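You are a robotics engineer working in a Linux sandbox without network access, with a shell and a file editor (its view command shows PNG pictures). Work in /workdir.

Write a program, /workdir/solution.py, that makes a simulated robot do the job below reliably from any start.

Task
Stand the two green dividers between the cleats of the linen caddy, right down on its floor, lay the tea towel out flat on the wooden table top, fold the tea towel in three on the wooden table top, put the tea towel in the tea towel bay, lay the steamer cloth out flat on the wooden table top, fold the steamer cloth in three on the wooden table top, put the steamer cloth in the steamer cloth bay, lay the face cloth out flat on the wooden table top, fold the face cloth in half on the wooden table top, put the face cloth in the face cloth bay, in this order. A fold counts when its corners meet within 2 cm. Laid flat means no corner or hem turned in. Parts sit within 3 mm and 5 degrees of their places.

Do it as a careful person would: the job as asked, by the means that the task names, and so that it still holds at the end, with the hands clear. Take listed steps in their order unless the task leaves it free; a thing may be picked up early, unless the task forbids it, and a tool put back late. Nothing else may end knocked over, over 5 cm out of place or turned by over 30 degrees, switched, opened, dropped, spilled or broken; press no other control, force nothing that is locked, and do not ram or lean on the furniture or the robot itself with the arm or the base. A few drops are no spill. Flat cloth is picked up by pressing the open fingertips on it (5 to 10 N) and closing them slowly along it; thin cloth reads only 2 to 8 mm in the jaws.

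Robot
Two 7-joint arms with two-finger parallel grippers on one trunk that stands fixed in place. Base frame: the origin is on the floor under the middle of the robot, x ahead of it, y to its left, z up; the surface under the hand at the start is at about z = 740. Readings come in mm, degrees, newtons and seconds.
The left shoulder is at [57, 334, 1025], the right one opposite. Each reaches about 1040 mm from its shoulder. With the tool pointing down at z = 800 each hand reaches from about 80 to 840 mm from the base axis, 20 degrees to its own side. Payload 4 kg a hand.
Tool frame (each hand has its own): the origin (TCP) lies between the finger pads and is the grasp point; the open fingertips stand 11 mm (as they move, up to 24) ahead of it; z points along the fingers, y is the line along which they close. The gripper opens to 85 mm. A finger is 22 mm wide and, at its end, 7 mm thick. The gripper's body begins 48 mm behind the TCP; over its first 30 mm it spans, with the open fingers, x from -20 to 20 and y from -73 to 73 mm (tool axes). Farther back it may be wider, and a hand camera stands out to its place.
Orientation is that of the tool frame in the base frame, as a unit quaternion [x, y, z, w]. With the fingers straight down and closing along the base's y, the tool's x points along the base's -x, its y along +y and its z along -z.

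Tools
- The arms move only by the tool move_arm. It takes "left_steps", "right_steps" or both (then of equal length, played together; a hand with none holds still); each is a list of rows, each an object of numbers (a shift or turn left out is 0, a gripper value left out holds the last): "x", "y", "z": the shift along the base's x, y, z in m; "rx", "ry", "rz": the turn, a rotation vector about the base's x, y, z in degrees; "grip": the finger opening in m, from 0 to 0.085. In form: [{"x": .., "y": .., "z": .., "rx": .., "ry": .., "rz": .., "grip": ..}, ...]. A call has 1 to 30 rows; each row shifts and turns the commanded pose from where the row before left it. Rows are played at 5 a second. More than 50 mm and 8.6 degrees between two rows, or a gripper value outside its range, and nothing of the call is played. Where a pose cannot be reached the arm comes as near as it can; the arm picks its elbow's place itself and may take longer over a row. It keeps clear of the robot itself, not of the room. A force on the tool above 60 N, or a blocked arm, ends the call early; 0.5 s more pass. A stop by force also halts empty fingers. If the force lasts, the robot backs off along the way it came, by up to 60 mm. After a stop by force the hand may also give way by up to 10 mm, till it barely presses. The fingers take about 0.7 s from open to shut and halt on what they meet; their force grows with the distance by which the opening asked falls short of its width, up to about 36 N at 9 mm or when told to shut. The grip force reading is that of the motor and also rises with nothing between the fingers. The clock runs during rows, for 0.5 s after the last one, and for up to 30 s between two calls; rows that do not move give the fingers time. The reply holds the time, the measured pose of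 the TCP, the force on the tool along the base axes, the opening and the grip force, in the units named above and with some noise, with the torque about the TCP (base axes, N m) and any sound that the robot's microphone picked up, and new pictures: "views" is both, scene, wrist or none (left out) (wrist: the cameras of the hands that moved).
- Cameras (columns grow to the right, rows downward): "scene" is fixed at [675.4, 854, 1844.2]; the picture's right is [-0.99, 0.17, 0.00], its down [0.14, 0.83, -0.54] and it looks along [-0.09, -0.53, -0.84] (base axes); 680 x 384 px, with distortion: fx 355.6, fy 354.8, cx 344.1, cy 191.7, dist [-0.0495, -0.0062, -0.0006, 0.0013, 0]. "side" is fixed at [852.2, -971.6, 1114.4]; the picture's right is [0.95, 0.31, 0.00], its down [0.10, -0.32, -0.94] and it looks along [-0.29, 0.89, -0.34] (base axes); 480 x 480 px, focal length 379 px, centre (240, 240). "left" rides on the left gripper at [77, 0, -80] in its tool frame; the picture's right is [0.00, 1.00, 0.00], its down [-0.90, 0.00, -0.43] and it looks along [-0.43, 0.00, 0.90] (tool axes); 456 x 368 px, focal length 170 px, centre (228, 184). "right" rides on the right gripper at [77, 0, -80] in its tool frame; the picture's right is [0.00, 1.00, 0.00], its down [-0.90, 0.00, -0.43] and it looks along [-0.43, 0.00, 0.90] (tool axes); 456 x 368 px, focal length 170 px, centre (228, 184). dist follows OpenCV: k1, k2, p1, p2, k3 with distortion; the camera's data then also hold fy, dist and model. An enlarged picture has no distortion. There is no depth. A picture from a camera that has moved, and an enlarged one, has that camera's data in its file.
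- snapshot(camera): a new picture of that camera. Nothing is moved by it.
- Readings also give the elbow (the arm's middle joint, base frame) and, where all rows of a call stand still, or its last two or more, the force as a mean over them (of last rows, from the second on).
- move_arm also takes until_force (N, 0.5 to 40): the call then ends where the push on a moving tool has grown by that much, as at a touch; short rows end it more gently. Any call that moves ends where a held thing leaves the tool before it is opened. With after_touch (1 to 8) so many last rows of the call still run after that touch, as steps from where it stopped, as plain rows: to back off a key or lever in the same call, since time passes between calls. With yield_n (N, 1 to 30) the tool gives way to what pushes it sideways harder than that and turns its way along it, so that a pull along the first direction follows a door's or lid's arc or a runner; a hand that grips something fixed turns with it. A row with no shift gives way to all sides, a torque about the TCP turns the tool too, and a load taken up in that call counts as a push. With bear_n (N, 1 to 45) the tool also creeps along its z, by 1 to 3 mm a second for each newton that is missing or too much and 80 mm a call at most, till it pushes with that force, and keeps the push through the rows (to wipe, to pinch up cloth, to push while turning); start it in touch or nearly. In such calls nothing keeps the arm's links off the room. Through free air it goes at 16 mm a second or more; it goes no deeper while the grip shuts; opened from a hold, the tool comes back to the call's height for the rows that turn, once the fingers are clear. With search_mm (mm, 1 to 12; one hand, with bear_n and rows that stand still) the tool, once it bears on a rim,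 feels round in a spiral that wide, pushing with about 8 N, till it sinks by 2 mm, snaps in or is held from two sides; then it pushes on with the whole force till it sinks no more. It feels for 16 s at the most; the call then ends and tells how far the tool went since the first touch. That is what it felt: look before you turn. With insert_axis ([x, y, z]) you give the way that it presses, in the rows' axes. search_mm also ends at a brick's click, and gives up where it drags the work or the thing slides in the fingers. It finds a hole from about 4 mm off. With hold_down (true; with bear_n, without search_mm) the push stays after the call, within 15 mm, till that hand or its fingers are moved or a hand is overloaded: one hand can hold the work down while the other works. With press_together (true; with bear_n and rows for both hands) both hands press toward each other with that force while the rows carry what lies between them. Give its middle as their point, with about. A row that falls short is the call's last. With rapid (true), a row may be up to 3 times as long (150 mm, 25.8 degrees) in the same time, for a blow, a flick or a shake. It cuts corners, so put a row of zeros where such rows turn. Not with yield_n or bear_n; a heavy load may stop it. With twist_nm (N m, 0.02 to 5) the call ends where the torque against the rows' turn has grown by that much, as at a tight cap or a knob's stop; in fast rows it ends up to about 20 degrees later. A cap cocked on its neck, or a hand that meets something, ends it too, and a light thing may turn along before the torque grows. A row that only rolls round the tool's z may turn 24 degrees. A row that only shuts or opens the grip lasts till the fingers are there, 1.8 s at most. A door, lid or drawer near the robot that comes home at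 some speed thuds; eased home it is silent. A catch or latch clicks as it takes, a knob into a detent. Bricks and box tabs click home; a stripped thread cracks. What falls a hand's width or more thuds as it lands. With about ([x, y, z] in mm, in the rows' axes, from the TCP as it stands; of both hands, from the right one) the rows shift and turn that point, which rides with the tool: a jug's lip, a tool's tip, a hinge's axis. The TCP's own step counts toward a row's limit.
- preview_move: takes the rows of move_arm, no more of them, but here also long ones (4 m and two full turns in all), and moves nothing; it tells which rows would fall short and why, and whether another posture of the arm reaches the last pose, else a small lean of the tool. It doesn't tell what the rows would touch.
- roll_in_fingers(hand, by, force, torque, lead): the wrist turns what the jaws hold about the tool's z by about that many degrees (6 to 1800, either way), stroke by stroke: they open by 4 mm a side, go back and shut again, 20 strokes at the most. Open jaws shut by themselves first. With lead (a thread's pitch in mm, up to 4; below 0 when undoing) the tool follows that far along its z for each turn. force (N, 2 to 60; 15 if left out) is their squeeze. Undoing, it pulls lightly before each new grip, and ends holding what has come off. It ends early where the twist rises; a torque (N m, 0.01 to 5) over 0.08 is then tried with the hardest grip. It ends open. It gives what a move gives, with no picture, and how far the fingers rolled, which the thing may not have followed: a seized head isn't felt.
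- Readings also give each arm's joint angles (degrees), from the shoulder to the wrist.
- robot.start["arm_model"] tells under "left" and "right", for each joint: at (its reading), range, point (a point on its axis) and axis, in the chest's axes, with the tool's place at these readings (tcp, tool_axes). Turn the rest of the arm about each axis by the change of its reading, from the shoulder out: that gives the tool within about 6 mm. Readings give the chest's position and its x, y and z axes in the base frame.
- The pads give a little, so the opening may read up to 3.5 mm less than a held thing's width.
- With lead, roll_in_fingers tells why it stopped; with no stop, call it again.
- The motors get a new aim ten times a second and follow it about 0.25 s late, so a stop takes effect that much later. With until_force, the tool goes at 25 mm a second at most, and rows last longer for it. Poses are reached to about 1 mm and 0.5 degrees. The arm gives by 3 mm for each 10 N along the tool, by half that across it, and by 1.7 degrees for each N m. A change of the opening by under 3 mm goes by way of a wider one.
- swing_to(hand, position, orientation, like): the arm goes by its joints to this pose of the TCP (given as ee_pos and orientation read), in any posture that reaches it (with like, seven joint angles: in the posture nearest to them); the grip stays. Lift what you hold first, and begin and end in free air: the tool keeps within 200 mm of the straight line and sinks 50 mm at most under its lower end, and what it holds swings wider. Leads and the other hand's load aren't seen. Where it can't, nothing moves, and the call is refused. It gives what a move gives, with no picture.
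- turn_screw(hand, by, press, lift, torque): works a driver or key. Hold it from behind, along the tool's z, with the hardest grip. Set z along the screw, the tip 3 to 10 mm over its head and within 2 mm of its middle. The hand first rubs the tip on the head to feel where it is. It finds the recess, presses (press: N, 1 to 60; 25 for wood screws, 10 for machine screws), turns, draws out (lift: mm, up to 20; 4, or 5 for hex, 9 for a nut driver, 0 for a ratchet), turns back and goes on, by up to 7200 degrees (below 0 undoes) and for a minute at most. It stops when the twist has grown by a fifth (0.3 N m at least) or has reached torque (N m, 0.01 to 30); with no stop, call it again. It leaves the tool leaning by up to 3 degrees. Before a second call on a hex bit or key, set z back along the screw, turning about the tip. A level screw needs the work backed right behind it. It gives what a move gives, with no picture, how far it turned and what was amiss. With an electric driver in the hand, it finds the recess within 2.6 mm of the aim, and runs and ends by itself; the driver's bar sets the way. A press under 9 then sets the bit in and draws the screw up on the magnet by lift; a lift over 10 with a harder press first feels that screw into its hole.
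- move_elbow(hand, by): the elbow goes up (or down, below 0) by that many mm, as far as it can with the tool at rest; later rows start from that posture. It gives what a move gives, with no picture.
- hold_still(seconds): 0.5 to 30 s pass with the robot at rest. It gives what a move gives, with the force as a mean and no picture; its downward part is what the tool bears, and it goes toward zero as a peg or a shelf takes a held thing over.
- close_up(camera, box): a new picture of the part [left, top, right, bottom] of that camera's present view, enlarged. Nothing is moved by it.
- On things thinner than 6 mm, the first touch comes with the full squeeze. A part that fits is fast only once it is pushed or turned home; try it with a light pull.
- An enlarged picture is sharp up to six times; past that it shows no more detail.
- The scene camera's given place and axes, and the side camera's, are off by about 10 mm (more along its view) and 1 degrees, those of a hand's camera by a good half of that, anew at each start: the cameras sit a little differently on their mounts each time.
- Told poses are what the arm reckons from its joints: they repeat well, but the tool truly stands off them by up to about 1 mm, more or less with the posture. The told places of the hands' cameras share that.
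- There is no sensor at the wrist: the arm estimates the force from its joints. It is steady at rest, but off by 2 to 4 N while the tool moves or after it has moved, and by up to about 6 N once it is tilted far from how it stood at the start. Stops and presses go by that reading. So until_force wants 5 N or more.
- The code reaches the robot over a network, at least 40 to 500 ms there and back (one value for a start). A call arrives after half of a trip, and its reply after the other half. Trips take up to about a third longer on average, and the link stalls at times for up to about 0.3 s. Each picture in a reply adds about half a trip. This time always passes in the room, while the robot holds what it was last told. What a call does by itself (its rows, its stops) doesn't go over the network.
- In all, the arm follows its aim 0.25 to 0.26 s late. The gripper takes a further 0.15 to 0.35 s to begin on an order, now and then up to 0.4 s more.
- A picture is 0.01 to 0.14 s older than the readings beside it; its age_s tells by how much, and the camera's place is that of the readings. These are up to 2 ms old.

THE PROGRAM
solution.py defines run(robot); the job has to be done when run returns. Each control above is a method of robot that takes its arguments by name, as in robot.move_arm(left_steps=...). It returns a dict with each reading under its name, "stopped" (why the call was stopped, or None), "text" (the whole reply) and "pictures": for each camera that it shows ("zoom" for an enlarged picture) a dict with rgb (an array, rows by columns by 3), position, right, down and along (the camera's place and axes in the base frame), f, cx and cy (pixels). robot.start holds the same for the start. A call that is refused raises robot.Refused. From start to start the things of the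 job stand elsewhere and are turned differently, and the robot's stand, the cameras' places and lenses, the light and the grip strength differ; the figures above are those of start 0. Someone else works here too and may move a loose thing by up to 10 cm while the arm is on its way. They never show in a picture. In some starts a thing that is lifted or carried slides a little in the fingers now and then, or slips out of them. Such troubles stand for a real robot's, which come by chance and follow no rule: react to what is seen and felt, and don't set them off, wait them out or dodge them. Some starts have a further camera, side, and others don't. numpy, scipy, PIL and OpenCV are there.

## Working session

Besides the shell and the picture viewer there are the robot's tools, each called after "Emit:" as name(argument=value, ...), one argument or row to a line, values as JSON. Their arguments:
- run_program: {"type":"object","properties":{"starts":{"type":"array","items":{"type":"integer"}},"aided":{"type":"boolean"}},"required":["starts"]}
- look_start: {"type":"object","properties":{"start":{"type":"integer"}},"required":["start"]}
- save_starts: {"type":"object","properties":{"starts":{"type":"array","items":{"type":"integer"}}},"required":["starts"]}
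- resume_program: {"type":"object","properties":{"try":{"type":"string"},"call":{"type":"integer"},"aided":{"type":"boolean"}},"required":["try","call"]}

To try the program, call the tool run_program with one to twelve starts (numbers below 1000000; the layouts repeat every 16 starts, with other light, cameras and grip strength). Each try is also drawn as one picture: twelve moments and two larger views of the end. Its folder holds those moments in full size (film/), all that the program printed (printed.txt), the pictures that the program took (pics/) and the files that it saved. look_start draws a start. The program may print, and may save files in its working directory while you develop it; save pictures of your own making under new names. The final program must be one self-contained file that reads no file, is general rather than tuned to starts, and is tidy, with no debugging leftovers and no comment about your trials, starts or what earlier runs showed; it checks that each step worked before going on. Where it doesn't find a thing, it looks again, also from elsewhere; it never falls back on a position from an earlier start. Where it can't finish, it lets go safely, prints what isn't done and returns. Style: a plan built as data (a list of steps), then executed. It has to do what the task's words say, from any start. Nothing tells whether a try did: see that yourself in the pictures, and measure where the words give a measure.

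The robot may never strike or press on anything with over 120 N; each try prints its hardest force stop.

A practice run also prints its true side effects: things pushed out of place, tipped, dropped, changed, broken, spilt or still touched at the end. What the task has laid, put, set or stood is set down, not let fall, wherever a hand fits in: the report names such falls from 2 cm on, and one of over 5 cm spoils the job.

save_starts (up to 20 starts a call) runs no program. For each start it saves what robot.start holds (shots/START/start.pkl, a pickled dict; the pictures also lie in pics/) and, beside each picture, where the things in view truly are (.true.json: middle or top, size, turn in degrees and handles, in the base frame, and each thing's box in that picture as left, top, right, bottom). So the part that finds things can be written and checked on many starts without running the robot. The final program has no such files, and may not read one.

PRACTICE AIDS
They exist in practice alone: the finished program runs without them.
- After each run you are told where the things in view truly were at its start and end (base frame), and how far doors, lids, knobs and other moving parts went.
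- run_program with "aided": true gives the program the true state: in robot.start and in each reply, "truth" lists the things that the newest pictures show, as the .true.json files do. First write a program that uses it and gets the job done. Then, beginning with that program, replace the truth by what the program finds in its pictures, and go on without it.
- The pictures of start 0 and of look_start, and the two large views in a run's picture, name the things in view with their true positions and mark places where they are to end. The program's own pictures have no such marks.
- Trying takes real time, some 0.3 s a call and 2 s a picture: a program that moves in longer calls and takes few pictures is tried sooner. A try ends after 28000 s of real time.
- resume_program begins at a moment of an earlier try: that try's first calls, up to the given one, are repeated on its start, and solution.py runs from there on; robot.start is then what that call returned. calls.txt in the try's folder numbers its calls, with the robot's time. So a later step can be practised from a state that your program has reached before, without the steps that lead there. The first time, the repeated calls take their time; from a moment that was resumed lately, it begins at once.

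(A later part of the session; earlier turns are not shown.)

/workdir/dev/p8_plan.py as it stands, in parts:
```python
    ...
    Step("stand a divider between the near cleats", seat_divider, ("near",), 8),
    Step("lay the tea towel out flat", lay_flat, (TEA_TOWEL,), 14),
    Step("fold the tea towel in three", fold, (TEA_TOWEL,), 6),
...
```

Emit:
run_program(
  starts=[16,17,18,19,20,21,22,23,28,29,30,31],
  aided=true,
)

```text
start 16: the program ran to its end; ended at 1172 s after 648 calls; force stops 0; side effects: none; picture: runs/018_start16/film.png
truly, at the start (base frame, mm): caddy divider middle [584.0, 6.0, 761.0], turned 3.0 degrees; caddy divider middle [542.0, -59.0, 761.0], turned -1.0 degrees; tea towel middle [402.0, 385.0, 756.0], its own corners [[360.0, 509.0, 759.0], [326.0, 453.0, 741.0], [536.0, 284.0, 741.0], [403.0, 390.0, 768.0]], 26% lying open; wooden table top top [651.0, 150.0, 740.0], turned -90.0 degrees; tea towel bay top [435.0, -260.0, 746.0], turned -90.0 degrees; steamer cloth middle [670.0, 411.0, 756.0], its own corners [[641.0, 472.0, 743.0], [670.0, 373.0, 741.0], [701.0, 314.0, 741.0], [711.0, 525.0, 741.0]], 32% lying open; steamer cloth bay top [588.0, -260.0, 746.0], turned -90.0 degrees; face cloth middle [764.0, 107.0, 757.0], its own corners [[705.0, 182.0, 743.0], [727.0, 60.0, 743.0], [847.0, 4.0, 743.0], [809.0, 192.0, 744.0]], 34% lying open; face cloth bay top [738.0, -260.0, 746.0], turned -90.0 degrees; orange t-shirt middle [455.0, -644.0, 777.0], its own corners (two of the hem, then the upper outer ends) [[385.0, -646.0, 747.0], [446.0, -647.0, 746.0], [485.0, -741.0, 746.0], [398.0, -565.0, 751.0]], the middle of its top edge [541.0, -643.0, 748.0], 19% lying open; washing basket middle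 [553.0, -655.0, 777.0], turned -90.0 degrees; orange t-shirt middle [657.0, -663.0, 778.0], its own corners (two of the hem, then the upper outer ends) [[641.0, -706.0, 746.0], [644.0, -640.0, 746.0], [640.0, -573.0, 746.0], [696.0, -721.0, 746.0]], the middle of its top edge [661.0, -626.0, 793.0], 18% lying open; linen caddy middle [585.0, -260.0, 762.0], turned -90.0 degrees
truly, at the end (base frame, mm): caddy divider middle [647.0, -257.0, 767.0], turned 90.0 degrees; caddy divider middle [516.0, -257.0, 767.0], turned 91.0 degrees; tea towel middle [604.0, 96.0, 749.0], its own corners [[593.0, 82.0, 741.0], [406.0, 75.0, 741.0], [699.0, 72.0, 747.0], [811.0, 82.0, 742.0]], 53% lying open; wooden table top top [651.0, 150.0, 740.0], turned -90.0 degrees; tea towel bay top [428.0, -259.0, 746.0], turned -90.0 degrees; steamer cloth middle [674.0, 410.0, 755.0], its own corners [[641.0, 472.0, 743.0], [670.0, 373.0, 741.0], [717.0, 309.0, 741.0], [710.0, 527.0, 741.0]], 35% lying open; steamer cloth bay top [581.0, -257.0, 746.0], turned -90.0 degrees; face cloth middle [591.0, 659.0, 751.0], its own corners [[691.0, 610.0, 743.0], [534.0, 672.0, 743.0], [442.0, 675.0, 749.0], [574.0, 564.0, 743.0]], 46% lying open; face cloth bay top [731.0, -256.0, 746.0], turned -90.0 degrees; linen caddy middle [578.0, -257.0, 762.0], turned -90.0 degrees; orange t-shirt middle [455.0, -644.0, 777.0], its own corners (two of the hem, then the upper outer ends) [[385.0, -646.0, 747.0], [446.0, -647.0, 746.0], [485.0, -741.0, 746.0], [398.0, -565.0, 751.0]], the middle of its top edge [541.0, -643.0, 748.0], 19% lying open; washing basket middle [553.0, -655.0, 777.0], turned -90.0 degrees; orange t-shirt middle [657.0, -663.0, 778.0], its own corners (two of the hem, then the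 upper outer ends) [[641.0, -706.0, 746.0], [644.0, -640.0, 746.0], [640.0, -573.0, 746.0], [696.0, -721.0, 746.0]], the middle of its top edge [661.0, -626.0, 793.0], 18% lying open
sddLF!L!!LF!!

start 17: the program ran to its end; ended at 191 s after 136 calls; force stops 0; side effects: none; picture: runs/018_start17/film.png
truly, at the start (base frame, mm): caddy divider middle [426.0, 251.0, 761.0], turned -7.0 degrees; caddy divider middle [562.0, 132.0, 761.0], turned 7.0 degrees; tea towel middle [367.0, 515.0, 755.0], its own corners [[320.0, 645.0, 767.0], [302.0, 588.0, 742.0], [484.0, 471.0, 741.0], [397.0, 474.0, 757.0]], 25% lying open; wooden table top top [601.0, 300.0, 740.0], turned -90.0 degrees; tea towel bay top [384.0, -110.0, 746.0], turned -90.0 degrees; steamer cloth middle [616.0, 584.0, 759.0], its own corners [[567.0, 629.0, 741.0], [621.0, 532.0, 741.0], [577.0, 552.0, 796.0], [621.0, 700.0, 741.0]], 25% lying open; steamer cloth bay top [538.0, -110.0, 746.0], turned -90.0 degrees; face cloth middle [761.0, 302.0, 759.0], its own corners [[675.0, 337.0, 743.0], [718.0, 263.0, 744.0], [882.0, 239.0, 743.0], [752.0, 400.0, 745.0]], 37% lying open; face cloth bay top [688.0, -110.0, 746.0], turned -90.0 degrees; linen caddy middle [534.0, -110.0, 762.0], turned -90.0 degrees
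truly, at the end (base frame, mm): caddy divider middle [426.0, 251.0, 761.0], turned -7.0 degrees; caddy divider middle [562.0, 132.0, 761.0], turned 7.0 degrees; tea towel middle [367.0, 515.0, 755.0], its own corners [[320.0, 645.0, 767.0], [302.0, 588.0, 742.0], [484.0, 471.0, 741.0], [397.0, 474.0, 757.0]], 25% lying open; wooden table top top [601.0, 300.0, 740.0], turned -90.0 degrees; tea towel bay top [384.0, -110.0, 746.0], turned -90.0 degrees; steamer cloth middle [616.0, 584.0, 759.0], its own corners [[567.0, 629.0, 741.0], [621.0, 532.0, 741.0], [577.0, 552.0, 796.0], [621.0, 700.0, 741.0]], 25% lying open; steamer cloth bay top [538.0, -110.0, 746.0], turned -90.0 degrees; face cloth middle [761.0, 302.0, 759.0], its own corners [[675.0, 337.0, 743.0], [718.0, 263.0, 744.0], [882.0, 239.0, 743.0], [752.0, 400.0, 745.0]], 37% lying open; face cloth bay top [688.0, -110.0, 746.0], turned -90.0 degrees; linen caddy middle [534.0, -110.0, 762.0], turned -90.0 degrees
s!!!!!!!!

start 18: the program ran to its end; ended at 1162 s after 609 calls; force stops 0; side effects: none; picture: runs/018_start18/film.png
truly, at the start (base frame, mm): caddy divider middle [420.0, 173.0, 761.0], turned 34.0 degrees; caddy divider middle [408.0, 49.0, 761.0], turned 4.0 degrees; tea towel middle [320.0, 447.0, 756.0], its own corners [[240.0, 563.0, 764.0], [222.0, 504.0, 741.0], [462.0, 391.0, 741.0], [444.0, 418.0, 741.0]], 27% lying open; wooden table top top [551.0, 250.0, 740.0], turned -90.0 degrees; tea towel bay top [334.0, -160.0, 746.0], turned -90.0 degrees; steamer cloth middle [622.0, 489.0, 755.0], its own corners [[607.0, 542.0, 741.0], [587.0, 440.0, 748.0], [626.0, 411.0, 748.0], [686.0, 595.0, 741.0]], 32% lying open; steamer cloth bay top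 [488.0, -160.0, 746.0], turned -90.0 degrees; face cloth middle [654.0, 217.0, 760.0], its own corners [[580.0, 281.0, 743.0], [602.0, 180.0, 743.0], [777.0, 137.0, 743.0], [698.0, 306.0, 744.0]], 34% lying open; face cloth bay top [638.0, -160.0, 746.0], turned -90.0 degrees; linen caddy middle [484.0, -160.0, 762.0], turned -90.0 degrees
truly, at the end (base frame, mm): caddy divider middle [546.0, -161.0, 767.0], turned 90.0 degrees; caddy divider middle [416.0, -160.0, 767.0], turned 90.0 degrees; tea towel middle [526.0, 207.0, 742.0], its own corners [[336.0, 79.0, 749.0], [358.0, 307.0, 741.0], [715.0, 332.0, 746.0], [710.0, 97.0, 744.0]], 97% lying open; wooden table top top [551.0, 250.0, 740.0], turned -90.0 degrees; tea towel bay top [327.0, -160.0, 746.0], turned -90.0 degrees; steamer cloth middle [627.0, 488.0, 754.0], its own corners [[607.0, 542.0, 741.0], [588.0, 440.0, 748.0], [661.0, 399.0, 741.0], [686.0, 596.0, 741.0]], 34% lying open; steamer cloth bay top [481.0, -160.0, 746.0], turned -90.0 degrees; face cloth middle [460.0, 742.0, 752.0], its own corners [[595.0, 700.0, 743.0], [421.0, 791.0, 743.0], [308.0, 766.0, 743.0], [451.0, 652.0, 744.0]], 42% lying open; face cloth bay top [631.0, -160.0, 746.0], turned -90.0 degrees
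sdd!!

start 19: the program ran to its end; ended at 188 s after 139 calls; force stops 0; side effects: none; picture: runs/018_start19/film.png
truly, at the start (base frame, mm): caddy divider middle [476.0, 71.0, 761.0], turned 150.0 degrees; caddy divider middle [514.0, -41.0, 761.0], turned 2.0 degrees; tea towel middle [416.0, 406.0, 758.0], its own corners [[346.0, 520.0, 757.0], [331.0, 460.0, 741.0], [543.0, 317.0, 741.0], [433.0, 394.0, 783.0]], 24% lying open; wooden table top top [651.0, 150.0, 740.0], turned -90.0 degrees; tea towel bay top [434.0, -260.0, 746.0], turned -90.0 degrees; steamer cloth middle [718.0, 440.0, 759.0], its own corners [[654.0, 491.0, 741.0], [718.0, 381.0, 741.0], [682.0, 395.0, 765.0], [717.0, 545.0, 741.0]], 25% lying open; steamer cloth bay top [588.0, -260.0, 746.0], turned -90.0 degrees; face cloth middle [783.0, 155.0, 759.0], its own corners [[708.0, 220.0, 743.0], [729.0, 123.0, 743.0], [881.0, 50.0, 743.0], [809.0, 252.0, 744.0]], 38% lying open; face cloth bay top [738.0, -260.0, 746.0], turned -90.0 degrees; linen caddy middle [584.0, -260.0, 762.0], turned -90.0 degrees
truly, at the end (base frame, mm): caddy divider middle [652.0, -259.0, 767.0], turned 90.0 degrees; caddy divider middle [514.0, -41.0, 761.0], turned 2.0 degrees; tea towel middle [416.0, 406.0, 758.0], its own corners [[346.0, 520.0, 757.0], [331.0, 460.0, 741.0], [543.0, 317.0, 741.0], [433.0, 394.0, 783.0]], 24% lying open; wooden table top top [651.0, 150.0, 740.0], turned -90.0 degrees; tea towel bay top [434.0, -258.0, 746.0], turned -90.0 degrees; steamer cloth middle [718.0, 440.0, 759.0], its own corners [[654.0, 491.0, 741.0], [718.0, 381.0, 741.0], [682.0, 395.0, 765.0], [717.0, 545.0, 741.0]], 25% lying open; steamer cloth bay top [587.0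, -259.0, 746.0], turned -90.0 degrees; face cloth middle [783.0, 155.0, 759.0], its own corners [[708.0, 220.0, 743.0], [729.0, 123.0, 743.0], [881.0, 50.0, 743.0], [809.0, 252.0, 744.0]], 38% lying open; face cloth bay top [737.0, -261.0, 746.0], turned -90.0 degrees; linen caddy middle [583.0, -259.0, 762.0], turned -90.0 degrees
sd!!!!!!!!

start 20: the program ran to its end; ended at 157 s after 116 calls; force stops 0; side effects: none; picture: runs/018_start20/film.png
truly, at the start (base frame, mm): caddy divider middle [580.0, 105.0, 761.0], turned 67.0 degrees; caddy divider middle [509.0, -76.0, 761.0], turned 1.0 degrees; tea towel middle [465.0, 367.0, 755.0], its own corners [[434.0, 487.0, 753.0], [397.0, 436.0, 743.0], [597.0, 297.0, 741.0], [467.0, 351.0, 744.0]], 25% lying open; wooden table top top [651.0, 150.0, 740.0], turned -90.0 degrees; tea towel bay top [434.0, -260.0, 746.0], turned -90.0 degrees; steamer cloth middle [714.0, 398.0, 761.0], its own corners [[652.0, 428.0, 741.0], [705.0, 347.0, 741.0], [689.0, 361.0, 795.0], [735.0, 491.0, 741.0]], 22% lying open; steamer cloth bay top [588.0, -260.0, 746.0], turned -90.0 degrees; face cloth middle [828.0, 183.0, 759.0], its own corners [[763.0, 253.0, 743.0], [771.0, 155.0, 744.0], [916.0, 70.0, 743.0], [868.0, 277.0, 745.0]], 38% lying open; face cloth bay top [738.0, -260.0, 746.0], turned -90.0 degrees; linen caddy middle [584.0, -260.0, 762.0], turned -90.0 degrees
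truly, at the end (base frame, mm): caddy divider middle [580.0, 105.0, 761.0], turned 67.0 degrees; caddy divider middle [509.0, -76.0, 761.0], turned 1.0 degrees; tea towel middle [465.0, 367.0, 755.0], its own corners [[434.0, 487.0, 753.0], [397.0, 436.0, 743.0], [597.0, 297.0, 741.0], [467.0, 351.0, 744.0]], 25% lying open; wooden table top top [651.0, 150.0, 740.0], turned -90.0 degrees; tea towel bay top [434.0, -260.0, 746.0], turned -90.0 degrees; steamer cloth middle [714.0, 398.0, 761.0], its own corners [[652.0, 428.0, 741.0], [705.0, 347.0, 741.0], [689.0, 361.0, 795.0], [735.0, 491.0, 741.0]], 22% lying open; steamer cloth bay top [588.0, -260.0, 746.0], turned -90.0 degrees; face cloth middle [828.0, 183.0, 759.0], its own corners [[763.0, 253.0, 743.0], [771.0, 155.0, 744.0], [916.0, 70.0, 743.0], [868.0, 277.0, 745.0]], 38% lying open; face cloth bay top [738.0, -260.0, 746.0], turned -90.0 degrees; linen caddy middle [584.0, -260.0, 762.0], turned -90.0 degrees
s!!!!!!!!

start 21: the program ran to its end; ended at 1152 s after 662 calls; force stops 0; side effects: none; picture: runs/018_start21/film.png
truly, at the start (base frame, mm): caddy divider middle [547.0, 46.0, 761.0], turned -5.0 degrees; caddy divider middle [498.0, -22.0, 761.0], turned -3.0 degrees; tea towel middle [363.0, 430.0, 756.0], its own corners [[322.0, 560.0, 759.0], [284.0, 508.0, 744.0], [470.0, 331.0, 748.0], [470.0, 354.0, 741.0]], 26% lying open; wooden table top top [601.0, 200.0, 740.0], turned -90.0 degrees; tea towel bay top [384.0, -210.0, 746.0], turned -90.0 degrees; steamer cloth middle [640.0, 528.0, 758.0], its own corners [[587.0, 549.0, 741.0], [645.0, 464.0, 741.0], [691.0, 495.0, 741.0], [610.0, 642.0, 741.0]], 29% lying open; steamer cloth bay top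 [538.0, -210.0, 746.0], turned -90.0 degrees; face cloth middle [668.0, 241.0, 757.0], its own corners [[565.0, 260.0, 743.0], [632.0, 195.0, 751.0], [805.0, 211.0, 743.0], [634.0, 334.0, 744.0]], 39% lying open; face cloth bay top [688.0, -210.0, 746.0], turned -90.0 degrees; linen caddy middle [534.0, -210.0, 762.0], turned -90.0 degrees
truly, at the end (base frame, mm): caddy divider middle [598.0, -209.0, 767.0], turned 90.0 degrees; caddy divider middle [468.0, -209.0, 767.0], turned 90.0 degrees; tea towel middle [523.0, 137.0, 741.0], its own corners [[706.0, 3.0, 742.0], [706.0, 242.0, 741.0], [338.0, 263.0, 752.0], [338.0, 33.0, 741.0]], 99% lying open; wooden table top top [601.0, 200.0, 740.0], turned -90.0 degrees; tea towel bay top [379.0, -210.0, 746.0], turned -90.0 degrees; steamer cloth middle [640.0, 528.0, 758.0], its own corners [[587.0, 549.0, 741.0], [645.0, 464.0, 741.0], [691.0, 495.0, 741.0], [610.0, 642.0, 741.0]], 29% lying open; steamer cloth bay top [532.0, -210.0, 746.0], turned -90.0 degrees; face cloth middle [531.0, 701.0, 751.0], its own corners [[665.0, 647.0, 743.0], [519.0, 721.0, 742.0], [368.0, 738.0, 753.0], [550.0, 587.0, 745.0]], 48% lying open; face cloth bay top [682.0, -210.0, 746.0], turned -90.0 degrees; linen caddy middle [529.0, -210.0, 762.0], turned -90.0 degrees; orange t-shirt middle [405.0, -594.0, 777.0], its own corners (two of the hem, then the upper outer ends) [[335.0, -596.0, 747.0], [396.0, -597.0, 746.0], [435.0, -691.0, 746.0], [348.0, -516.0, 751.0]], the middle of its top edge [490.0, -593.0, 748.0], 19% lying open; washing basket middle [503.0, -605.0, 777.0], turned -90.0 degrees; orange t-shirt middle [607.0, -613.0, 778.0], its own corners (two of the hem, then the upper outer ends) [[591.0, -656.0,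 746.0], [594.0, -590.0, 746.0], [590.0, -523.0, 746.0], [646.0, -671.0, 746.0]], the middle of its top edge [611.0, -576.0, 793.0], 18% lying open
sdd!!!

start 22: the program ran to its end; ended at 178 s after 149 calls; force stops 0; side effects: none; picture: runs/018_start22/film.png
truly, at the start (base frame, mm): caddy divider middle [638.0, 50.0, 761.0], turned 29.0 degrees; caddy divider middle [594.0, -53.0, 761.0], turned 1.0 degrees; tea towel middle [397.0, 398.0, 758.0], its own corners [[362.0, 526.0, 764.0], [331.0, 480.0, 742.0], [524.0, 283.0, 741.0], [468.0, 286.0, 745.0]], 23% lying open; wooden table top top [651.0, 150.0, 740.0], turned -90.0 degrees; tea towel bay top [434.0, -260.0, 746.0], turned -90.0 degrees; steamer cloth middle [640.0, 405.0, 754.0], its own corners [[609.0, 462.0, 743.0], [598.0, 364.0, 744.0], [661.0, 293.0, 741.0], [700.0, 517.0, 741.0]], 36% lying open; steamer cloth bay top [588.0, -260.0, 746.0], turned -90.0 degrees; face cloth middle [801.0, 165.0, 759.0], its own corners [[695.0, 177.0, 743.0], [785.0, 100.0, 748.0], [938.0, 113.0, 745.0], [796.0, 267.0, 744.0]], 38% lying open; face cloth bay top [738.0, -260.0, 746.0], turned -90.0 degrees; linen caddy middle [584.0, -260.0, 762.0], turned -90.0 degrees
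truly, at the end (base frame, mm): caddy divider middle [638.0, 50.0, 761.0], turned 29.0 degrees; caddy divider middle [594.0, -53.0, 761.0], turned 1.0 degrees; tea towel middle [397.0, 398.0, 758.0], its own corners [[362.0, 526.0, 764.0], [331.0, 480.0, 742.0], [524.0, 283.0, 741.0], [468.0, 286.0, 745.0]], 23% lying open; wooden table top top [651.0, 150.0, 740.0], turned -90.0 degrees; tea towel bay top [434.0, -260.0, 746.0], turned -90.0 degrees; steamer cloth middle [640.0, 405.0, 754.0], its own corners [[609.0, 462.0, 743.0], [598.0, 364.0, 744.0], [661.0, 293.0, 741.0], [700.0, 517.0, 741.0]], 36% lying open; steamer cloth bay top [588.0, -260.0, 746.0], turned -90.0 degrees; face cloth middle [801.0, 165.0, 759.0], its own corners [[695.0, 177.0, 743.0], [785.0, 100.0, 748.0], [938.0, 113.0, 745.0], [796.0, 267.0, 744.0]], 38% lying open; face cloth bay top [738.0, -260.0, 746.0], turned -90.0 degrees; linen caddy middle [584.0, -260.0, 762.0], turned -90.0 degrees
s!!!!!!!!

start 23: the program ran to its end; ended at 1172 s after 651 calls; force stops 0; side effects: none; picture: runs/018_start23/film.png
truly, at the start (base frame, mm): caddy divider middle [504.0, 109.0, 761.0], turned -173.0 degrees; caddy divider middle [558.0, -17.0, 761.0], turned -5.0 degrees; tea towel middle [406.0, 363.0, 757.0], its own corners [[392.0, 504.0, 767.0], [369.0, 453.0, 741.0], [503.0, 223.0, 741.0], [414.0, 363.0, 771.0]], 26% lying open; wooden table top top [651.0, 150.0, 740.0], turned -90.0 degrees; tea towel bay top [434.0, -260.0, 746.0], turned -90.0 degrees; steamer cloth middle [706.0, 446.0, 756.0], its own corners [[651.0, 488.0, 741.0], [715.0, 391.0, 741.0], [674.0, 430.0, 771.0], [670.0, 555.0, 741.0]], 26% lying open; steamer cloth bay top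 [588.0, -260.0, 746.0], turned -90.0 degrees; face cloth middle [773.0, 215.0, 759.0], its own corners [[691.0, 268.0, 743.0], [725.0, 174.0, 743.0], [896.0, 134.0, 743.0], [789.0, 313.0, 744.0]], 38% lying open; face cloth bay top [738.0, -260.0, 746.0], turned -90.0 degrees; linen caddy middle [584.0, -260.0, 762.0], turned -90.0 degrees
truly, at the end (base frame, mm): caddy divider middle [516.0, -258.0, 767.0], turned -90.0 degrees; caddy divider middle [646.0, -257.0, 767.0], turned 90.0 degrees; tea towel middle [427.0, -258.0, 749.0], its own corners [[495.0, -384.0, 754.0], [488.0, -135.0, 750.0], [356.0, -139.0, 765.0], [372.0, -373.0, 747.0]], 36% lying open; wooden table top top [651.0, 150.0, 740.0], turned -90.0 degrees; tea towel bay top [427.0, -258.0, 746.0], turned -90.0 degrees; steamer cloth middle [465.0, 102.0, 742.0], its own corners [[345.0, -19.0, 756.0], [568.0, 5.0, 741.0], [586.0, 227.0, 747.0], [348.0, 216.0, 748.0]], 96% lying open; steamer cloth bay top [581.0, -258.0, 746.0], turned -90.0 degrees; face cloth middle [581.0, 663.0, 751.0], its own corners [[665.0, 608.0, 745.0], [536.0, 636.0, 743.0], [447.0, 764.0, 755.0], [577.0, 569.0, 743.0]], 45% lying open; face cloth bay top [731.0, -258.0, 746.0], turned -90.0 degrees; linen caddy middle [577.0, -258.0, 762.0], turned -90.0 degrees
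sddLFP!!L!!

start 28: the program ran to its end; ended at 166 s after 96 calls; force stops 0; side effects: none; picture: runs/018_start28/film.png
truly, at the start (base frame, mm): caddy divider middle [500.0, 235.0, 761.0], turned -41.0 degrees; caddy divider middle [514.0, 47.0, 761.0], turned 6.0 degrees; tea towel middle [434.0, 511.0, 754.0], its own corners [[380.0, 633.0, 752.0], [349.0, 571.0, 744.0], [565.0, 404.0, 746.0], [565.0, 483.0, 741.0]], 29% lying open; wooden table top top [651.0, 250.0, 740.0], turned -90.0 degrees; tea towel bay top [434.0, -160.0, 746.0], turned -90.0 degrees; steamer cloth middle [704.0, 533.0, 754.0], its own corners [[633.0, 580.0, 741.0], [685.0, 458.0, 742.0], [772.0, 465.0, 741.0], [691.0, 650.0, 741.0]], 36% lying open; steamer cloth bay top [588.0, -160.0, 746.0], turned -90.0 degrees; face cloth middle [792.0, 263.0, 758.0], its own corners [[708.0, 308.0, 743.0], [746.0, 214.0, 743.0], [930.0, 203.0, 743.0], [810.0, 356.0, 743.0]], 37% lying open; face cloth bay top [738.0, -160.0, 746.0], turned -90.0 degrees; orange t-shirt middle [455.0, -544.0, 777.0], its own corners (two of the hem, then the upper outer ends) [[385.0, -546.0, 747.0], [446.0, -547.0, 746.0], [485.0, -641.0, 746.0], [398.0, -466.0, 751.0]], the middle of its top edge [540.0, -543.0, 748.0], 19% lying open; washing basket middle [553.0, -555.0, 777.0], turned -90.0 degrees; orange t-shirt middle [657.0, -563.0, 778.0], its own corners (two of the hem, then the upper outer ends) [[641.0, -606.0, 746.0], [644.0, -540.0, 746.0], [640.0, -473.0, 746.0], [696.0, -621.0, 746.0]], the middle of its top edge [661.0, -526.0, 793.0], 18% lying open
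truly, at the end (base frame, mm): caddy divider middle [500.0, 235.0, 761.0], turned -41.0 degrees; caddy divider middle [514.0, 47.0, 761.0], turned 6.0 degrees; tea towel middle [434.0, 511.0, 754.0], its own corners [[380.0, 633.0, 752.0], [349.0, 571.0, 744.0], [565.0, 404.0, 746.0], [565.0, 483.0, 741.0]], 29% lying open; wooden table top top [651.0, 250.0, 740.0], turned -90.0 degrees; tea towel bay top [434.0, -160.0, 746.0], turned -90.0 degrees; steamer cloth middle [704.0, 533.0, 754.0], its own corners [[633.0, 580.0, 741.0], [685.0, 458.0, 742.0], [772.0, 465.0, 741.0], [691.0, 650.0, 741.0]], 36% lying open; steamer cloth bay top [588.0, -160.0, 746.0], turned -90.0 degrees; face cloth middle [792.0, 263.0, 758.0], its own corners [[708.0, 308.0, 743.0], [746.0, 214.0, 743.0], [930.0, 203.0, 743.0], [810.0, 356.0, 743.0]], 37% lying open; face cloth bay top [738.0, -160.0, 746.0], turned -90.0 degrees
s!!!!!!!!

start 29: the program ran to its end; ended at 1171 s after 583 calls; force stops 0; side effects: none; picture: runs/018_start29/film.png
truly, at the start (base frame, mm): caddy divider middle [454.0, 80.0, 761.0], turned 8.0 degrees; caddy divider middle [485.0, -13.0, 761.0], turned -6.0 degrees; tea towel middle [366.0, 446.0, 756.0], its own corners [[348.0, 567.0, 756.0], [299.0, 521.0, 741.0], [483.0, 382.0, 742.0], [366.0, 420.0, 769.0]], 23% lying open; wooden table top top [601.0, 200.0, 740.0], turned -90.0 degrees; tea towel bay top [384.0, -210.0, 746.0], turned -90.0 degrees; steamer cloth middle [637.0, 481.0, 758.0], its own corners [[610.0, 534.0, 741.0], [598.0, 427.0, 741.0], [681.0, 400.0, 741.0], [688.0, 586.0, 741.0]], 30% lying open; steamer cloth bay top [538.0, -210.0, 746.0], turned -90.0 degrees; face cloth middle [680.0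, 220.0, 759.0], its own corners [[611.0, 290.0, 743.0], [625.0, 191.0, 743.0], [776.0, 112.0, 743.0], [718.0, 311.0, 744.0]], 37% lying open; face cloth bay top [688.0, -210.0, 746.0], turned -90.0 degrees; linen caddy middle [534.0, -210.0, 762.0], turned -90.0 degrees
truly, at the end (base frame, mm): caddy divider middle [597.0, -209.0, 767.0], turned 90.0 degrees; caddy divider middle [467.0, -210.0, 767.0], turned 90.0 degrees; tea towel middle [382.0, -210.0, 751.0], its own corners [[445.0, -337.0, 754.0], [437.0, -86.0, 758.0], [327.0, -80.0, 757.0], [318.0, -324.0, 748.0]], 34% lying open; wooden table top top [601.0, 200.0, 740.0], turned -90.0 degrees; tea towel bay top [378.0, -209.0, 746.0], turned -90.0 degrees; steamer cloth middle [464.0, 147.0, 742.0], its own corners [[583.0, 275.0, 749.0], [342.0, 257.0, 755.0], [342.0, 27.0, 760.0], [569.0, 48.0, 741.0]], 97% lying open; steamer cloth bay top [531.0, -210.0, 746.0], turned -90.0 degrees; face cloth middle [501.0, 695.0, 749.0], its own corners [[326.0, 718.0, 746.0], [458.0, 635.0, 743.0], [672.0, 681.0, 746.0], [531.0, 774.0, 744.0]], 56% lying open; face cloth bay top [681.0, -210.0, 746.0], turned -90.0 degrees; linen caddy middle [528.0, -210.0, 762.0], turned -90.0 degrees
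truly, parts that move: hob four zone key slides from 0 (shut) to 2 (open) mm: -0 at the start, -0 to -0 on the way, -0 at the end; hob three zone key slides from 0 (shut) to 2 (open) mm: -0 at the start, -0 to -0 on the way, -0 at the end; hob two zone key slides from 0 (shut) to 2 (open) mm: -0 at the start, -0 to -0 on the way, -0 at the end
sddLFPL!L!!

start 30: the program ran to its end; ended at 200 s after 119 calls; force stops 0; side effects: none; picture: runs/018_start30/film.png
truly, at the start (base frame, mm): caddy divider middle [515.0, -4.0, 761.0], turned -176.0 degrees; caddy divider middle [586.0, -50.0, 761.0], turned 0.0 degrees; tea towel middle [423.0, 342.0, 756.0], its own corners [[369.0, 454.0, 755.0], [334.0, 393.0, 742.0], [563.0, 266.0, 742.0], [434.0, 321.0, 775.0]], 24% lying open; wooden table top top [651.0, 150.0, 740.0], turned -90.0 degrees; tea towel bay top [434.0, -260.0, 746.0], turned -90.0 degrees; steamer cloth middle [668.0, 436.0, 753.0], its own corners [[638.0, 492.0, 741.0], [665.0, 386.0, 741.0], [679.0, 342.0, 741.0], [723.0, 536.0, 741.0]], 28% lying open; steamer cloth bay top [588.0, -260.0, 746.0], turned -90.0 degrees; face cloth middle [781.0, 214.0, 759.0], its own corners [[692.0, 258.0, 743.0], [736.0, 168.0, 744.0], [908.0, 144.0, 743.0], [787.0, 315.0, 744.0]], 38% lying open; face cloth bay top [738.0, -260.0, 746.0], turned -90.0 degrees; linen caddy middle [584.0, -260.0, 762.0], turned -90.0 degrees
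truly, at the end (base frame, mm): caddy divider middle [515.0, -4.0, 761.0], turned -176.0 degrees; caddy divider middle [586.0, -50.0, 761.0], turned 0.0 degrees; tea towel middle [423.0, 342.0, 756.0], its own corners [[369.0, 454.0, 755.0], [334.0, 393.0, 742.0], [563.0, 266.0, 742.0], [434.0, 321.0, 775.0]], 24% lying open; wooden table top top [651.0, 150.0, 740.0], turned -90.0 degrees; tea towel bay top [434.0, -260.0, 746.0], turned -90.0 degrees; steamer cloth middle [668.0, 436.0, 753.0], its own corners [[638.0, 492.0, 741.0], [665.0, 386.0, 741.0], [679.0, 342.0, 741.0], [723.0, 536.0, 741.0]], 28% lying open; steamer cloth bay top [588.0, -260.0, 746.0], turned -90.0 degrees; face cloth middle [781.0, 214.0, 759.0], its own corners [[692.0, 258.0, 743.0], [736.0, 168.0, 744.0], [908.0, 144.0, 743.0], [787.0, 315.0, 744.0]], 38% lying open; face cloth bay top [738.0, -260.0, 746.0], turned -90.0 degrees; linen caddy middle [584.0, -260.0, 762.0], turned -90.0 degrees
s!!!!!!!!

start 31: the program ran to its end; ended at 1164 s after 672 calls; force stops 0; side effects: none; picture: runs/018_start31/film.png
truly, at the start (base frame, mm): caddy divider middle [436.0, 73.0, 761.0], turned -10.0 degrees; caddy divider middle [492.0, -73.0, 761.0], turned -1.0 degrees; tea towel middle [362.0, 328.0, 757.0], its own corners [[328.0, 446.0, 755.0], [295.0, 399.0, 743.0], [491.0, 223.0, 741.0], [373.0, 329.0, 770.0]], 27% lying open; wooden table top top [601.0, 150.0, 740.0], turned -90.0 degrees; tea towel bay top [384.0, -260.0, 746.0], turned -90.0 degrees; steamer cloth middle [633.0, 397.0, 759.0], its own corners [[542.0, 402.0, 761.0], [622.0, 352.0, 741.0], [646.0, 341.0, 760.0], [654.0, 508.0, 741.0]], 27% lying open; steamer cloth bay top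 [538.0, -260.0, 746.0], turned -90.0 degrees; face cloth middle [731.0, 175.0, 757.0], its own corners [[670.0, 249.0, 743.0], [695.0, 127.0, 743.0], [823.0, 72.0, 743.0], [778.0, 263.0, 744.0]], 35% lying open; face cloth bay top [688.0, -260.0, 746.0], turned -90.0 degrees; linen caddy middle [534.0, -260.0, 762.0], turned -90.0 degrees
truly, at the end (base frame, mm): caddy divider middle [597.0, -258.0, 767.0], turned 90.0 degrees; caddy divider middle [467.0, -259.0, 767.0], turned 90.0 degrees; tea towel middle [590.0, 125.0, 745.0], its own corners [[684.0, 197.0, 741.0], [725.0, -18.0, 741.0], [383.0, 85.0, 753.0], [455.0, 160.0, 755.0]], 68% lying open; wooden table top top [601.0, 150.0, 740.0], turned -90.0 degrees; tea towel bay top [378.0, -260.0, 746.0], turned -90.0 degrees; steamer cloth middle [634.0, 397.0, 759.0], its own corners [[542.0, 402.0, 761.0], [622.0, 352.0, 741.0], [655.0, 339.0, 757.0], [654.0, 508.0, 741.0]], 27% lying open; steamer cloth bay top [532.0, -259.0, 746.0], turned -90.0 degrees; face cloth middle [543.0, 653.0, 753.0], its own corners [[612.0, 601.0, 760.0], [499.0, 678.0, 743.0], [392.0, 667.0, 748.0], [511.0, 588.0, 748.0]], 40% lying open; face cloth bay top [682.0, -259.0, 746.0], turned -90.0 degrees; linen caddy middle [528.0, -259.0, 762.0], turned -90.0 degrees
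truly, parts that move: hob four zone key slides from 0 (shut) to 2 (open) mm: -0 at the start, -0 to -0 on the way, -0 at the end; hob three zone key slides from 0 (shut) to 2 (open) mm: -0 at the start, -0 to -0 on the way, -0 at the end; hob two zone key slides from 0 (shut) to 2 (open) mm: -0 at the start, -0 to -0 on the way, -0 at the end
sdd!!!!
```

```bash
cd /workdir; for k in 16 17 18 19 20 21 22 23 28 29 30 31; do echo "== $k"; grep -E "^(TROUBLE|DONE)" runs/018_start$k/log.txt | sed -E 's/TROUBLE (Trouble|Undone) /!/; s/DONE /+/; s/the //g; s/stand a divider between (far|near) cleats/\1/; s/find table and caddy/survey/; s/ out flat//; s/tea towel/T/g; s/steamer cloth/S/g; s/face cloth/F/g' | cut -c1-70 | awk '{k=$0; sub(/^[!+][0-9]+ /,"",k); if(k==p){n++} else {if(n)printf "x%d",n+1; printf " | %s",$0; n=0}; p=k} END{if(n)printf "x%d",n+1; print ""}'; done
```

```text
== 16
 | +33 survey | +71 far | +105 near | +321 lay T | +343 fold T in three | !351 put T in its bay T no longer lies folded within reach | +454 lay T | !470 fold T in three fingers missed T | !474 fold T in three T no longer lies flat within reach | +706 lay T | +728 fold T in three | !736 put T in its bay T no longer lies folded within reach | !1169 lay T T would not lie flat
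== 17
 | +36 survey | !56 far divider has been movedx8
== 18
 | +34 survey | +71 far | +106 near | !502 lay T T would not lie flatx2
== 19
 | +32 survey | +72 far | !85 near divider has been movedx8
== 20
 | +34 survey | !50 far divider has been movedx8
== 21
 | +34 survey | +72 far | +104 near | !462 lay T T would not lie flatx3
== 22
 | +32 survey | !52 far divider has been moved | !70 far no loose divider is to be found | !86 far divider has been movedx6
== 23
 | +34 survey | +73 far | +110 near | +309 lay T | +332 fold T in three | +368 put T in its bay | !423 lay S cloth could not be carried: it slipped or was out of reach | !749 lay S S would not lie flat | +767 lay S | !789 fold S in three corners of S do not meet | !1128 lay S S would not lie flat
== 28
 | +33 survey | !52 far divider is out of reachx8
== 29
 | +38 survey | +81 far | +122 near | +299 lay T | +326 fold T in three | +367 put T in its bay | +461 lay S | !488 fold S in three corners of S do not meet | +567 lay S | !593 fold S in three corners of S do not meet | !985 lay S S would not lie flat
== 30
 | +40 survey | !61 far divider has been movedx8
== 31
 | +33 survey | +70 far | +100 near | !146 lay T fingers missed T | !498 lay T T would not lie flat | !763 lay T cloth could not be carried: it slipped or was out of reach | !1133 lay T T would not lie flat
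```

```bash
cd /workdir && ls dev runs | head -150 && wc -l dev/p*.py && cat dev/p0_head.py dev/p1_arms.py
```

```text
dev:
base.py
dbg.py
e1.py
e2.py
e3.py
e4.py
e5.py
e6.py
e7.py
e8.py
lib.py
looks.py
mock.py
mont.py
old_p5_cloth.py
p0_head.py
p1_arms.py
p2_view.py
p3_bench.py
p4_dividers.py
p5_shape.py
p6_grip.py
p7_cloth.py
p8_plan.py
r1.py
r2.py
rs.py
x5.py
x7.py

runs:
002_start0
003_start0
003_start3
003_start5
004_start0
004_start1
004_start2
004_start26
004_start27
004_start28
004_start29
004_start3
004_start4
004_start5
004_start6
004_start9
005_start0
005_start1
005_start2
005_start3
005_start4
005_start5
006_start0
006_start1
006_start10
006_start11
006_start2
006_start3
006_start4
006_start5
006_start6
006_start7
006_start8
006_start9
007_start1
008_start1
009_start1
010_start1
011_start1
012_start1
013_start1
014_start1
015_start1
016_start1
017_start0
017_start1
017_start10
017_start11
017_start2
017_start3
017_start4
017_start5
017_start6
017_start7
017_start8
017_start9
018_start16
018_start17
018_start18
018_start19
018_start20
018_start21
018_start22
018_start23
018_start28
018_start29
018_start30
018_start31
   58 dev/p0_head.py
  189 dev/p1_arms.py
  178 dev/p2_view.py
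  205 dev/p3_bench.py
  129 dev/p4_dividers.py
  146 dev/p5_shape.py
  167 dev/p6_grip.py
  303 dev/p7_cloth.py
   38 dev/p8_plan.py
 1413 total
"""Fit the dividers into the linen caddy, then flatten, fold and stow three cloths."""
import itertools
import math
from collections import Counter, namedtuple
from functools import cached_property

import cv2
import numpy as np
from scipy.ndimage import gaussian_filter1d, minimum_filter1d
from scipy.optimize import least_squares
from scipy.spatial.transform import Rotation

HANDS = ("left", "right")
UP = np.array([0.0, 0.0, 1.0])


class Trouble(Exception):
    """A step did not work out as planned."""


class Undone(Trouble):
    """A cloth is no longer flat or folded, so its steps start over."""


def unit(v):
    v = np.asarray(v, float)
    return v / max(np.linalg.norm(v), 1e-9)


def length(v):
    return float(np.linalg.norm(v))


def across(v):
    """The plane vector v turned a quarter to the left."""
    return np.array([-v[1], v[0]])


def at(xy, z):
    return np.array([xy[0], xy[1], z], float)


def heading(v):
    return math.degrees(math.atan2(v[1], v[0]))


def bearing(degrees):
    return np.array([math.cos(math.radians(degrees)), math.sin(math.radians(degrees))])


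def turned(v, degrees):
    cos, sin = bearing(degrees)
    return cos * v + sin * across(v)


def wrap(degrees, period=360.0):
    return (degrees + period / 2) % period - period / 2


# ---------------------------------------------------------------- arms

Pose = namedtuple("Pose", "pos rot grip", defaults=(None, None, None))

WRIST_TO_TCP = 309.5
UPPER_ARM, FOREARM, ARM_RADIUS = 421.0, 314.5, 60.0
TIP = 24.0
HAND_BALLS = np.array([(0, 20, -2, 20), (0, -20, -2, 20), (0, 34, -55, 32), (0, -34, -55, 32), (0, 0, -120, 50), (82, 0, -85, 30),
                       (60, 0, -185, 36), (-55, 0, -125, 30), (0, 0, -200, 50), (0, 0, -255, 50)], float)


def tool(yaw=0.0, pitch=0.0, roll=0.0):
    """Fingers down, camera on the side that yaw points to; pitch swings the fingertips to that side, roll to the left."""
    return Rotation.from_euler("ZYX", [yaw, -pitch, 180.0 + roll], degrees=True)


def yaw_of(pose):
    return heading(pose.rot.apply([0, -1, 0])) - 90


def tips_of(pose):
    return pose.pos + TIP * pose.rot.apply(UP)


def raised(pose, height, grip=None):
    return Pose(pose.pos + height * UP, pose.rot, grip)


def pivoted(pose, point, axis, degrees):
    """The pose turned about an axis through a point."""
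    turn = Rotation.from_rotvec(degrees * np.asarray(axis), degrees=True)
    return Pose(point + turn.apply(pose.pos - point), turn * pose.rot, pose.grip)


def shifted(pose, shift):
    return pose._replace(pos=pose.pos + shift)


def between(start, end, share):
    turn = (end.rot * start.rot.inv()).as_rotvec()
    return Pose(start.pos + share * (end.pos - start.pos), Rotation.from_rotvec(share * turn) * start.rot)


def balls(pose):
    """Centres of the balls that enclose a hand."""
    return pose.pos + pose.rot.apply(HAND_BALLS[:, :3])


class Arms:
    """Moves both arms through absolute poses and knows what they can reach."""

    def __init__(self, robot):
        self.robot = robot
        self.state = dict(robot.start)
        self.model = robot.start["arm_model"]
        self.chest = np.array(robot.start["chest position"], float)
        self.shoulder = {h: self.chest + self.model[h]["point"][1] for h in HANDS}
        self.aim = {h: self.measured(h) for h in HANDS}
        self.grip = {h: self.opening(h) for h in HANDS}

    def measured(self, hand):
        return Pose(np.array(self.state[hand + "_ee_pos"], float), Rotation.from_quat(self.state[hand + "_orientation"]))

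    def opening(self, hand):
        return self.state[hand + "_opening"]

    def holds(self, hand):
        return self.grip[hand] == 0 and self.opening(hand) > 0.5

    def force(self, hand):
        return np.array(self.state[hand + "_force"], float)

    def azimuth(self, hand, place):
        return heading(place[:2] - self.shoulder[hand][:2])

    def limb(self, hand, pose):
        """The places of the elbow, held up, and of the wrist."""
        span = pose.pos - WRIST_TO_TCP * pose.rot.apply(UP) - self.shoulder[hand]
        along = (UPPER_ARM ** 2 - FOREARM ** 2 + span @ span) / (2 * length(span))
        upward = unit(UP - unit(span)[2] * unit(span))
        elbow = along * unit(span) + math.sqrt(max(UPPER_ARM ** 2 - along ** 2, 0)) * upward
        return self.shoulder[hand] + elbow, self.shoulder[hand] + span

    def slack(self, hand, pose):
        """Room left before the pose is out of reach with the elbow up, in mm or degrees; below 0 if it is."""
        (camera_side, _, fingers), (elbow, wrist) = pose.rot.as_matrix().T, self.limb(hand, pose)
        reach = length(wrist - self.shoulder[hand])
        sideways = at(across(bearing(self.azimuth(hand, wrist))), 0)
        wrist_bend = math.degrees(math.acos(np.clip(unit(wrist - elbow) @ fingers, -1, 1)))
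        twist = math.degrees(math.atan2(camera_side @ sideways, camera_side @ np.cross(fingers, sideways)))
        return min(715 - reach, reach - 265, 108 - wrist_bend, 155 - abs(twist))

    def gap(self, poses):
        """The room between the two arms with their hands in these poses."""
        bodies = []
        for hand, pose in poses.items():
            elbow, wrist = self.limb(hand, pose)
            links = np.r_[np.linspace(wrist, elbow, 6), np.linspace(elbow, self.shoulder[hand], 7)[1:4]]
            bodies.append((np.r_[balls(pose), links], np.r_[HAND_BALLS[:, 3], np.full(len(links), ARM_RADIUS)]))
        (one, radii), (other, other_radii) = bodies
        return float((np.linalg.norm(one[:, None] - other, axis=-1) - radii[:, None] - other_radii).min())

    def path_gap(self, paths):
        """The least room between the arms while both hands run through their poses in step."""
        legs = zip(*map(itertools.pairwise, paths.values()))
        return min(self.gap({hand: between(*ends, share) for hand, ends in zip(paths, leg)}) for leg in legs for share in (1 / 3, 2 / 3, 1))

    def forward(self, hand, joints):
        """Tool pose and Jacobian for joint angles in degrees."""
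        model = self.model[hand]
        rot, shift, axes, points = np.eye(3), np.zeros(3), [], []
        for axis, point, turn in zip(np.array(model["axis"]), np.array(model["point"]), np.radians(joints - model["at"])):
            axes.append(rot @ axis)
            points.append(rot @ point + shift)
            step = Rotation.from_rotvec(unit(axis) * turn).as_matrix()
            rot, shift = rot @ step, shift + rot @ (point - step @ point)
        tcp = rot @ model["tcp"] + shift
        jacobian = np.vstack([np.cross(axes, tcp - points).T / 300, np.transpose(axes)])
        return Pose(tcp + self.chest, Rotation.from_matrix(rot @ np.transpose(model["tool_axes"]))), jacobian

    def posture(self, hand, pose):
        """Joint angles that reach the pose with the elbow straight up."""
        joints = np.array([-heading(pose.pos - self.shoulder[hand]), 25, 0, 85, 0, 60, 0], float)
        if self.model[hand]["axis"][0][2] > 0:
            joints[0] *= -1
        free = [0, 1, 3, 4, 5, 6]
        for _ in range(60):
            now, jacobian = self.forward(hand, joints)
            error = np.r_[(pose.pos - now.pos) / 300, (pose.rot * now.rot.inv()).as_rotvec()]
            if length(error) < 1e-3:
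                break
            j = jacobian[:, free]
            joints[free] += np.clip(np.degrees(j.T @ np.linalg.solve(j @ j.T + 0.003 * np.eye(6), error)), -15, 15)
        return wrap(joints)

    def swing(self, hand, pose):
        """Go to the pose by the joints, ending with the elbow up."""
        self.state.update(self.robot.swing_to(hand=hand, position=pose.pos.tolist(), orientation=pose.rot.as_quat().tolist(),
                                              like=self.posture(hand, pose).tolist()))
        self.aim[hand] = self.measured(hand)

    def rows(self, paths, speed, rapid):
        """Rows that take the hands through their waypoints in step; leaves aim at the ends."""
        shift_limit, turn_limit = (149.0, 25.0) if rapid else (49.5, 8.4)
        rows = {h: [] for h in paths}
        for leg in itertools.zip_longest(*paths.values(), fillvalue=Pose()):
            changes = {}
            for hand, goal in zip(paths, leg):
                start = self.aim[hand]
                end = Pose(start.pos if goal.pos is None else goal.pos, start.rot if goal.rot is None else goal.rot)
                changes[hand] = (end.pos - start.pos, (end.rot * start.rot.inv()).as_rotvec(degrees=True), goal.grip)
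                self.aim[hand] = end
            count = max(1, *(math.ceil(max(length(shift) / min(speed / 5, shift_limit), length(turn) / turn_limit) - 1e-6)
                             for shift, turn, _ in changes.values()))
            for hand, (shift, turn, grip) in changes.items():
                row = dict(zip(("x", "y", "z", "rx", "ry", "rz"), (np.r_[shift / 1000, turn] / count).tolist()))
                if grip is not None:
                    row["grip"], self.grip[hand] = grip / 1000, grip
                rows[hand] += [row] * count
        return rows

    def move(self, paths, speed=250.0, **options):
        """Follow a pose or a list of poses with each hand named; tells whether they all arrived."""
        paths = {h: [p] if isinstance(p, Pose) else list(p) for h, p in paths.items()}
        rapid = speed > 250
        if rapid:
            options["rapid"] = True
        rows = self.rows(paths, speed, rapid)
        for first in range(0, max(map(len, rows.values())), 30):
            reply = self.robot.move_arm(**{h + "_steps": r[first:first + 30] for h, r in rows.items()}, **options)
            self.state.update(reply)
            if reply["stopped"] or "out of reach" in reply["text"]:
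                break
        astray = any(length(self.measured(hand).pos - self.aim[hand].pos) > 20 for hand in paths) and "bear_n" not in options
        self.aim.update({hand: self.measured(hand) for hand in paths})
        return not (reply["stopped"] or "out of reach" in reply["text"] or astray)

    def go(self, paths, speed=250.0):
        """A move that has to arrive."""
        if not self.move(paths, speed):
            raise Trouble("the arm did not get there: %s" % (self.state["stopped"] or "out of reach"))

    def settle(self, hand, pose):
        """Close in on a pose as exactly as the arm allows."""
        for _ in range(3):
            self.go({hand: [pose, Pose()]}, 100)
            if length(self.aim[hand].pos - pose.pos) < 0.7:
                break
```

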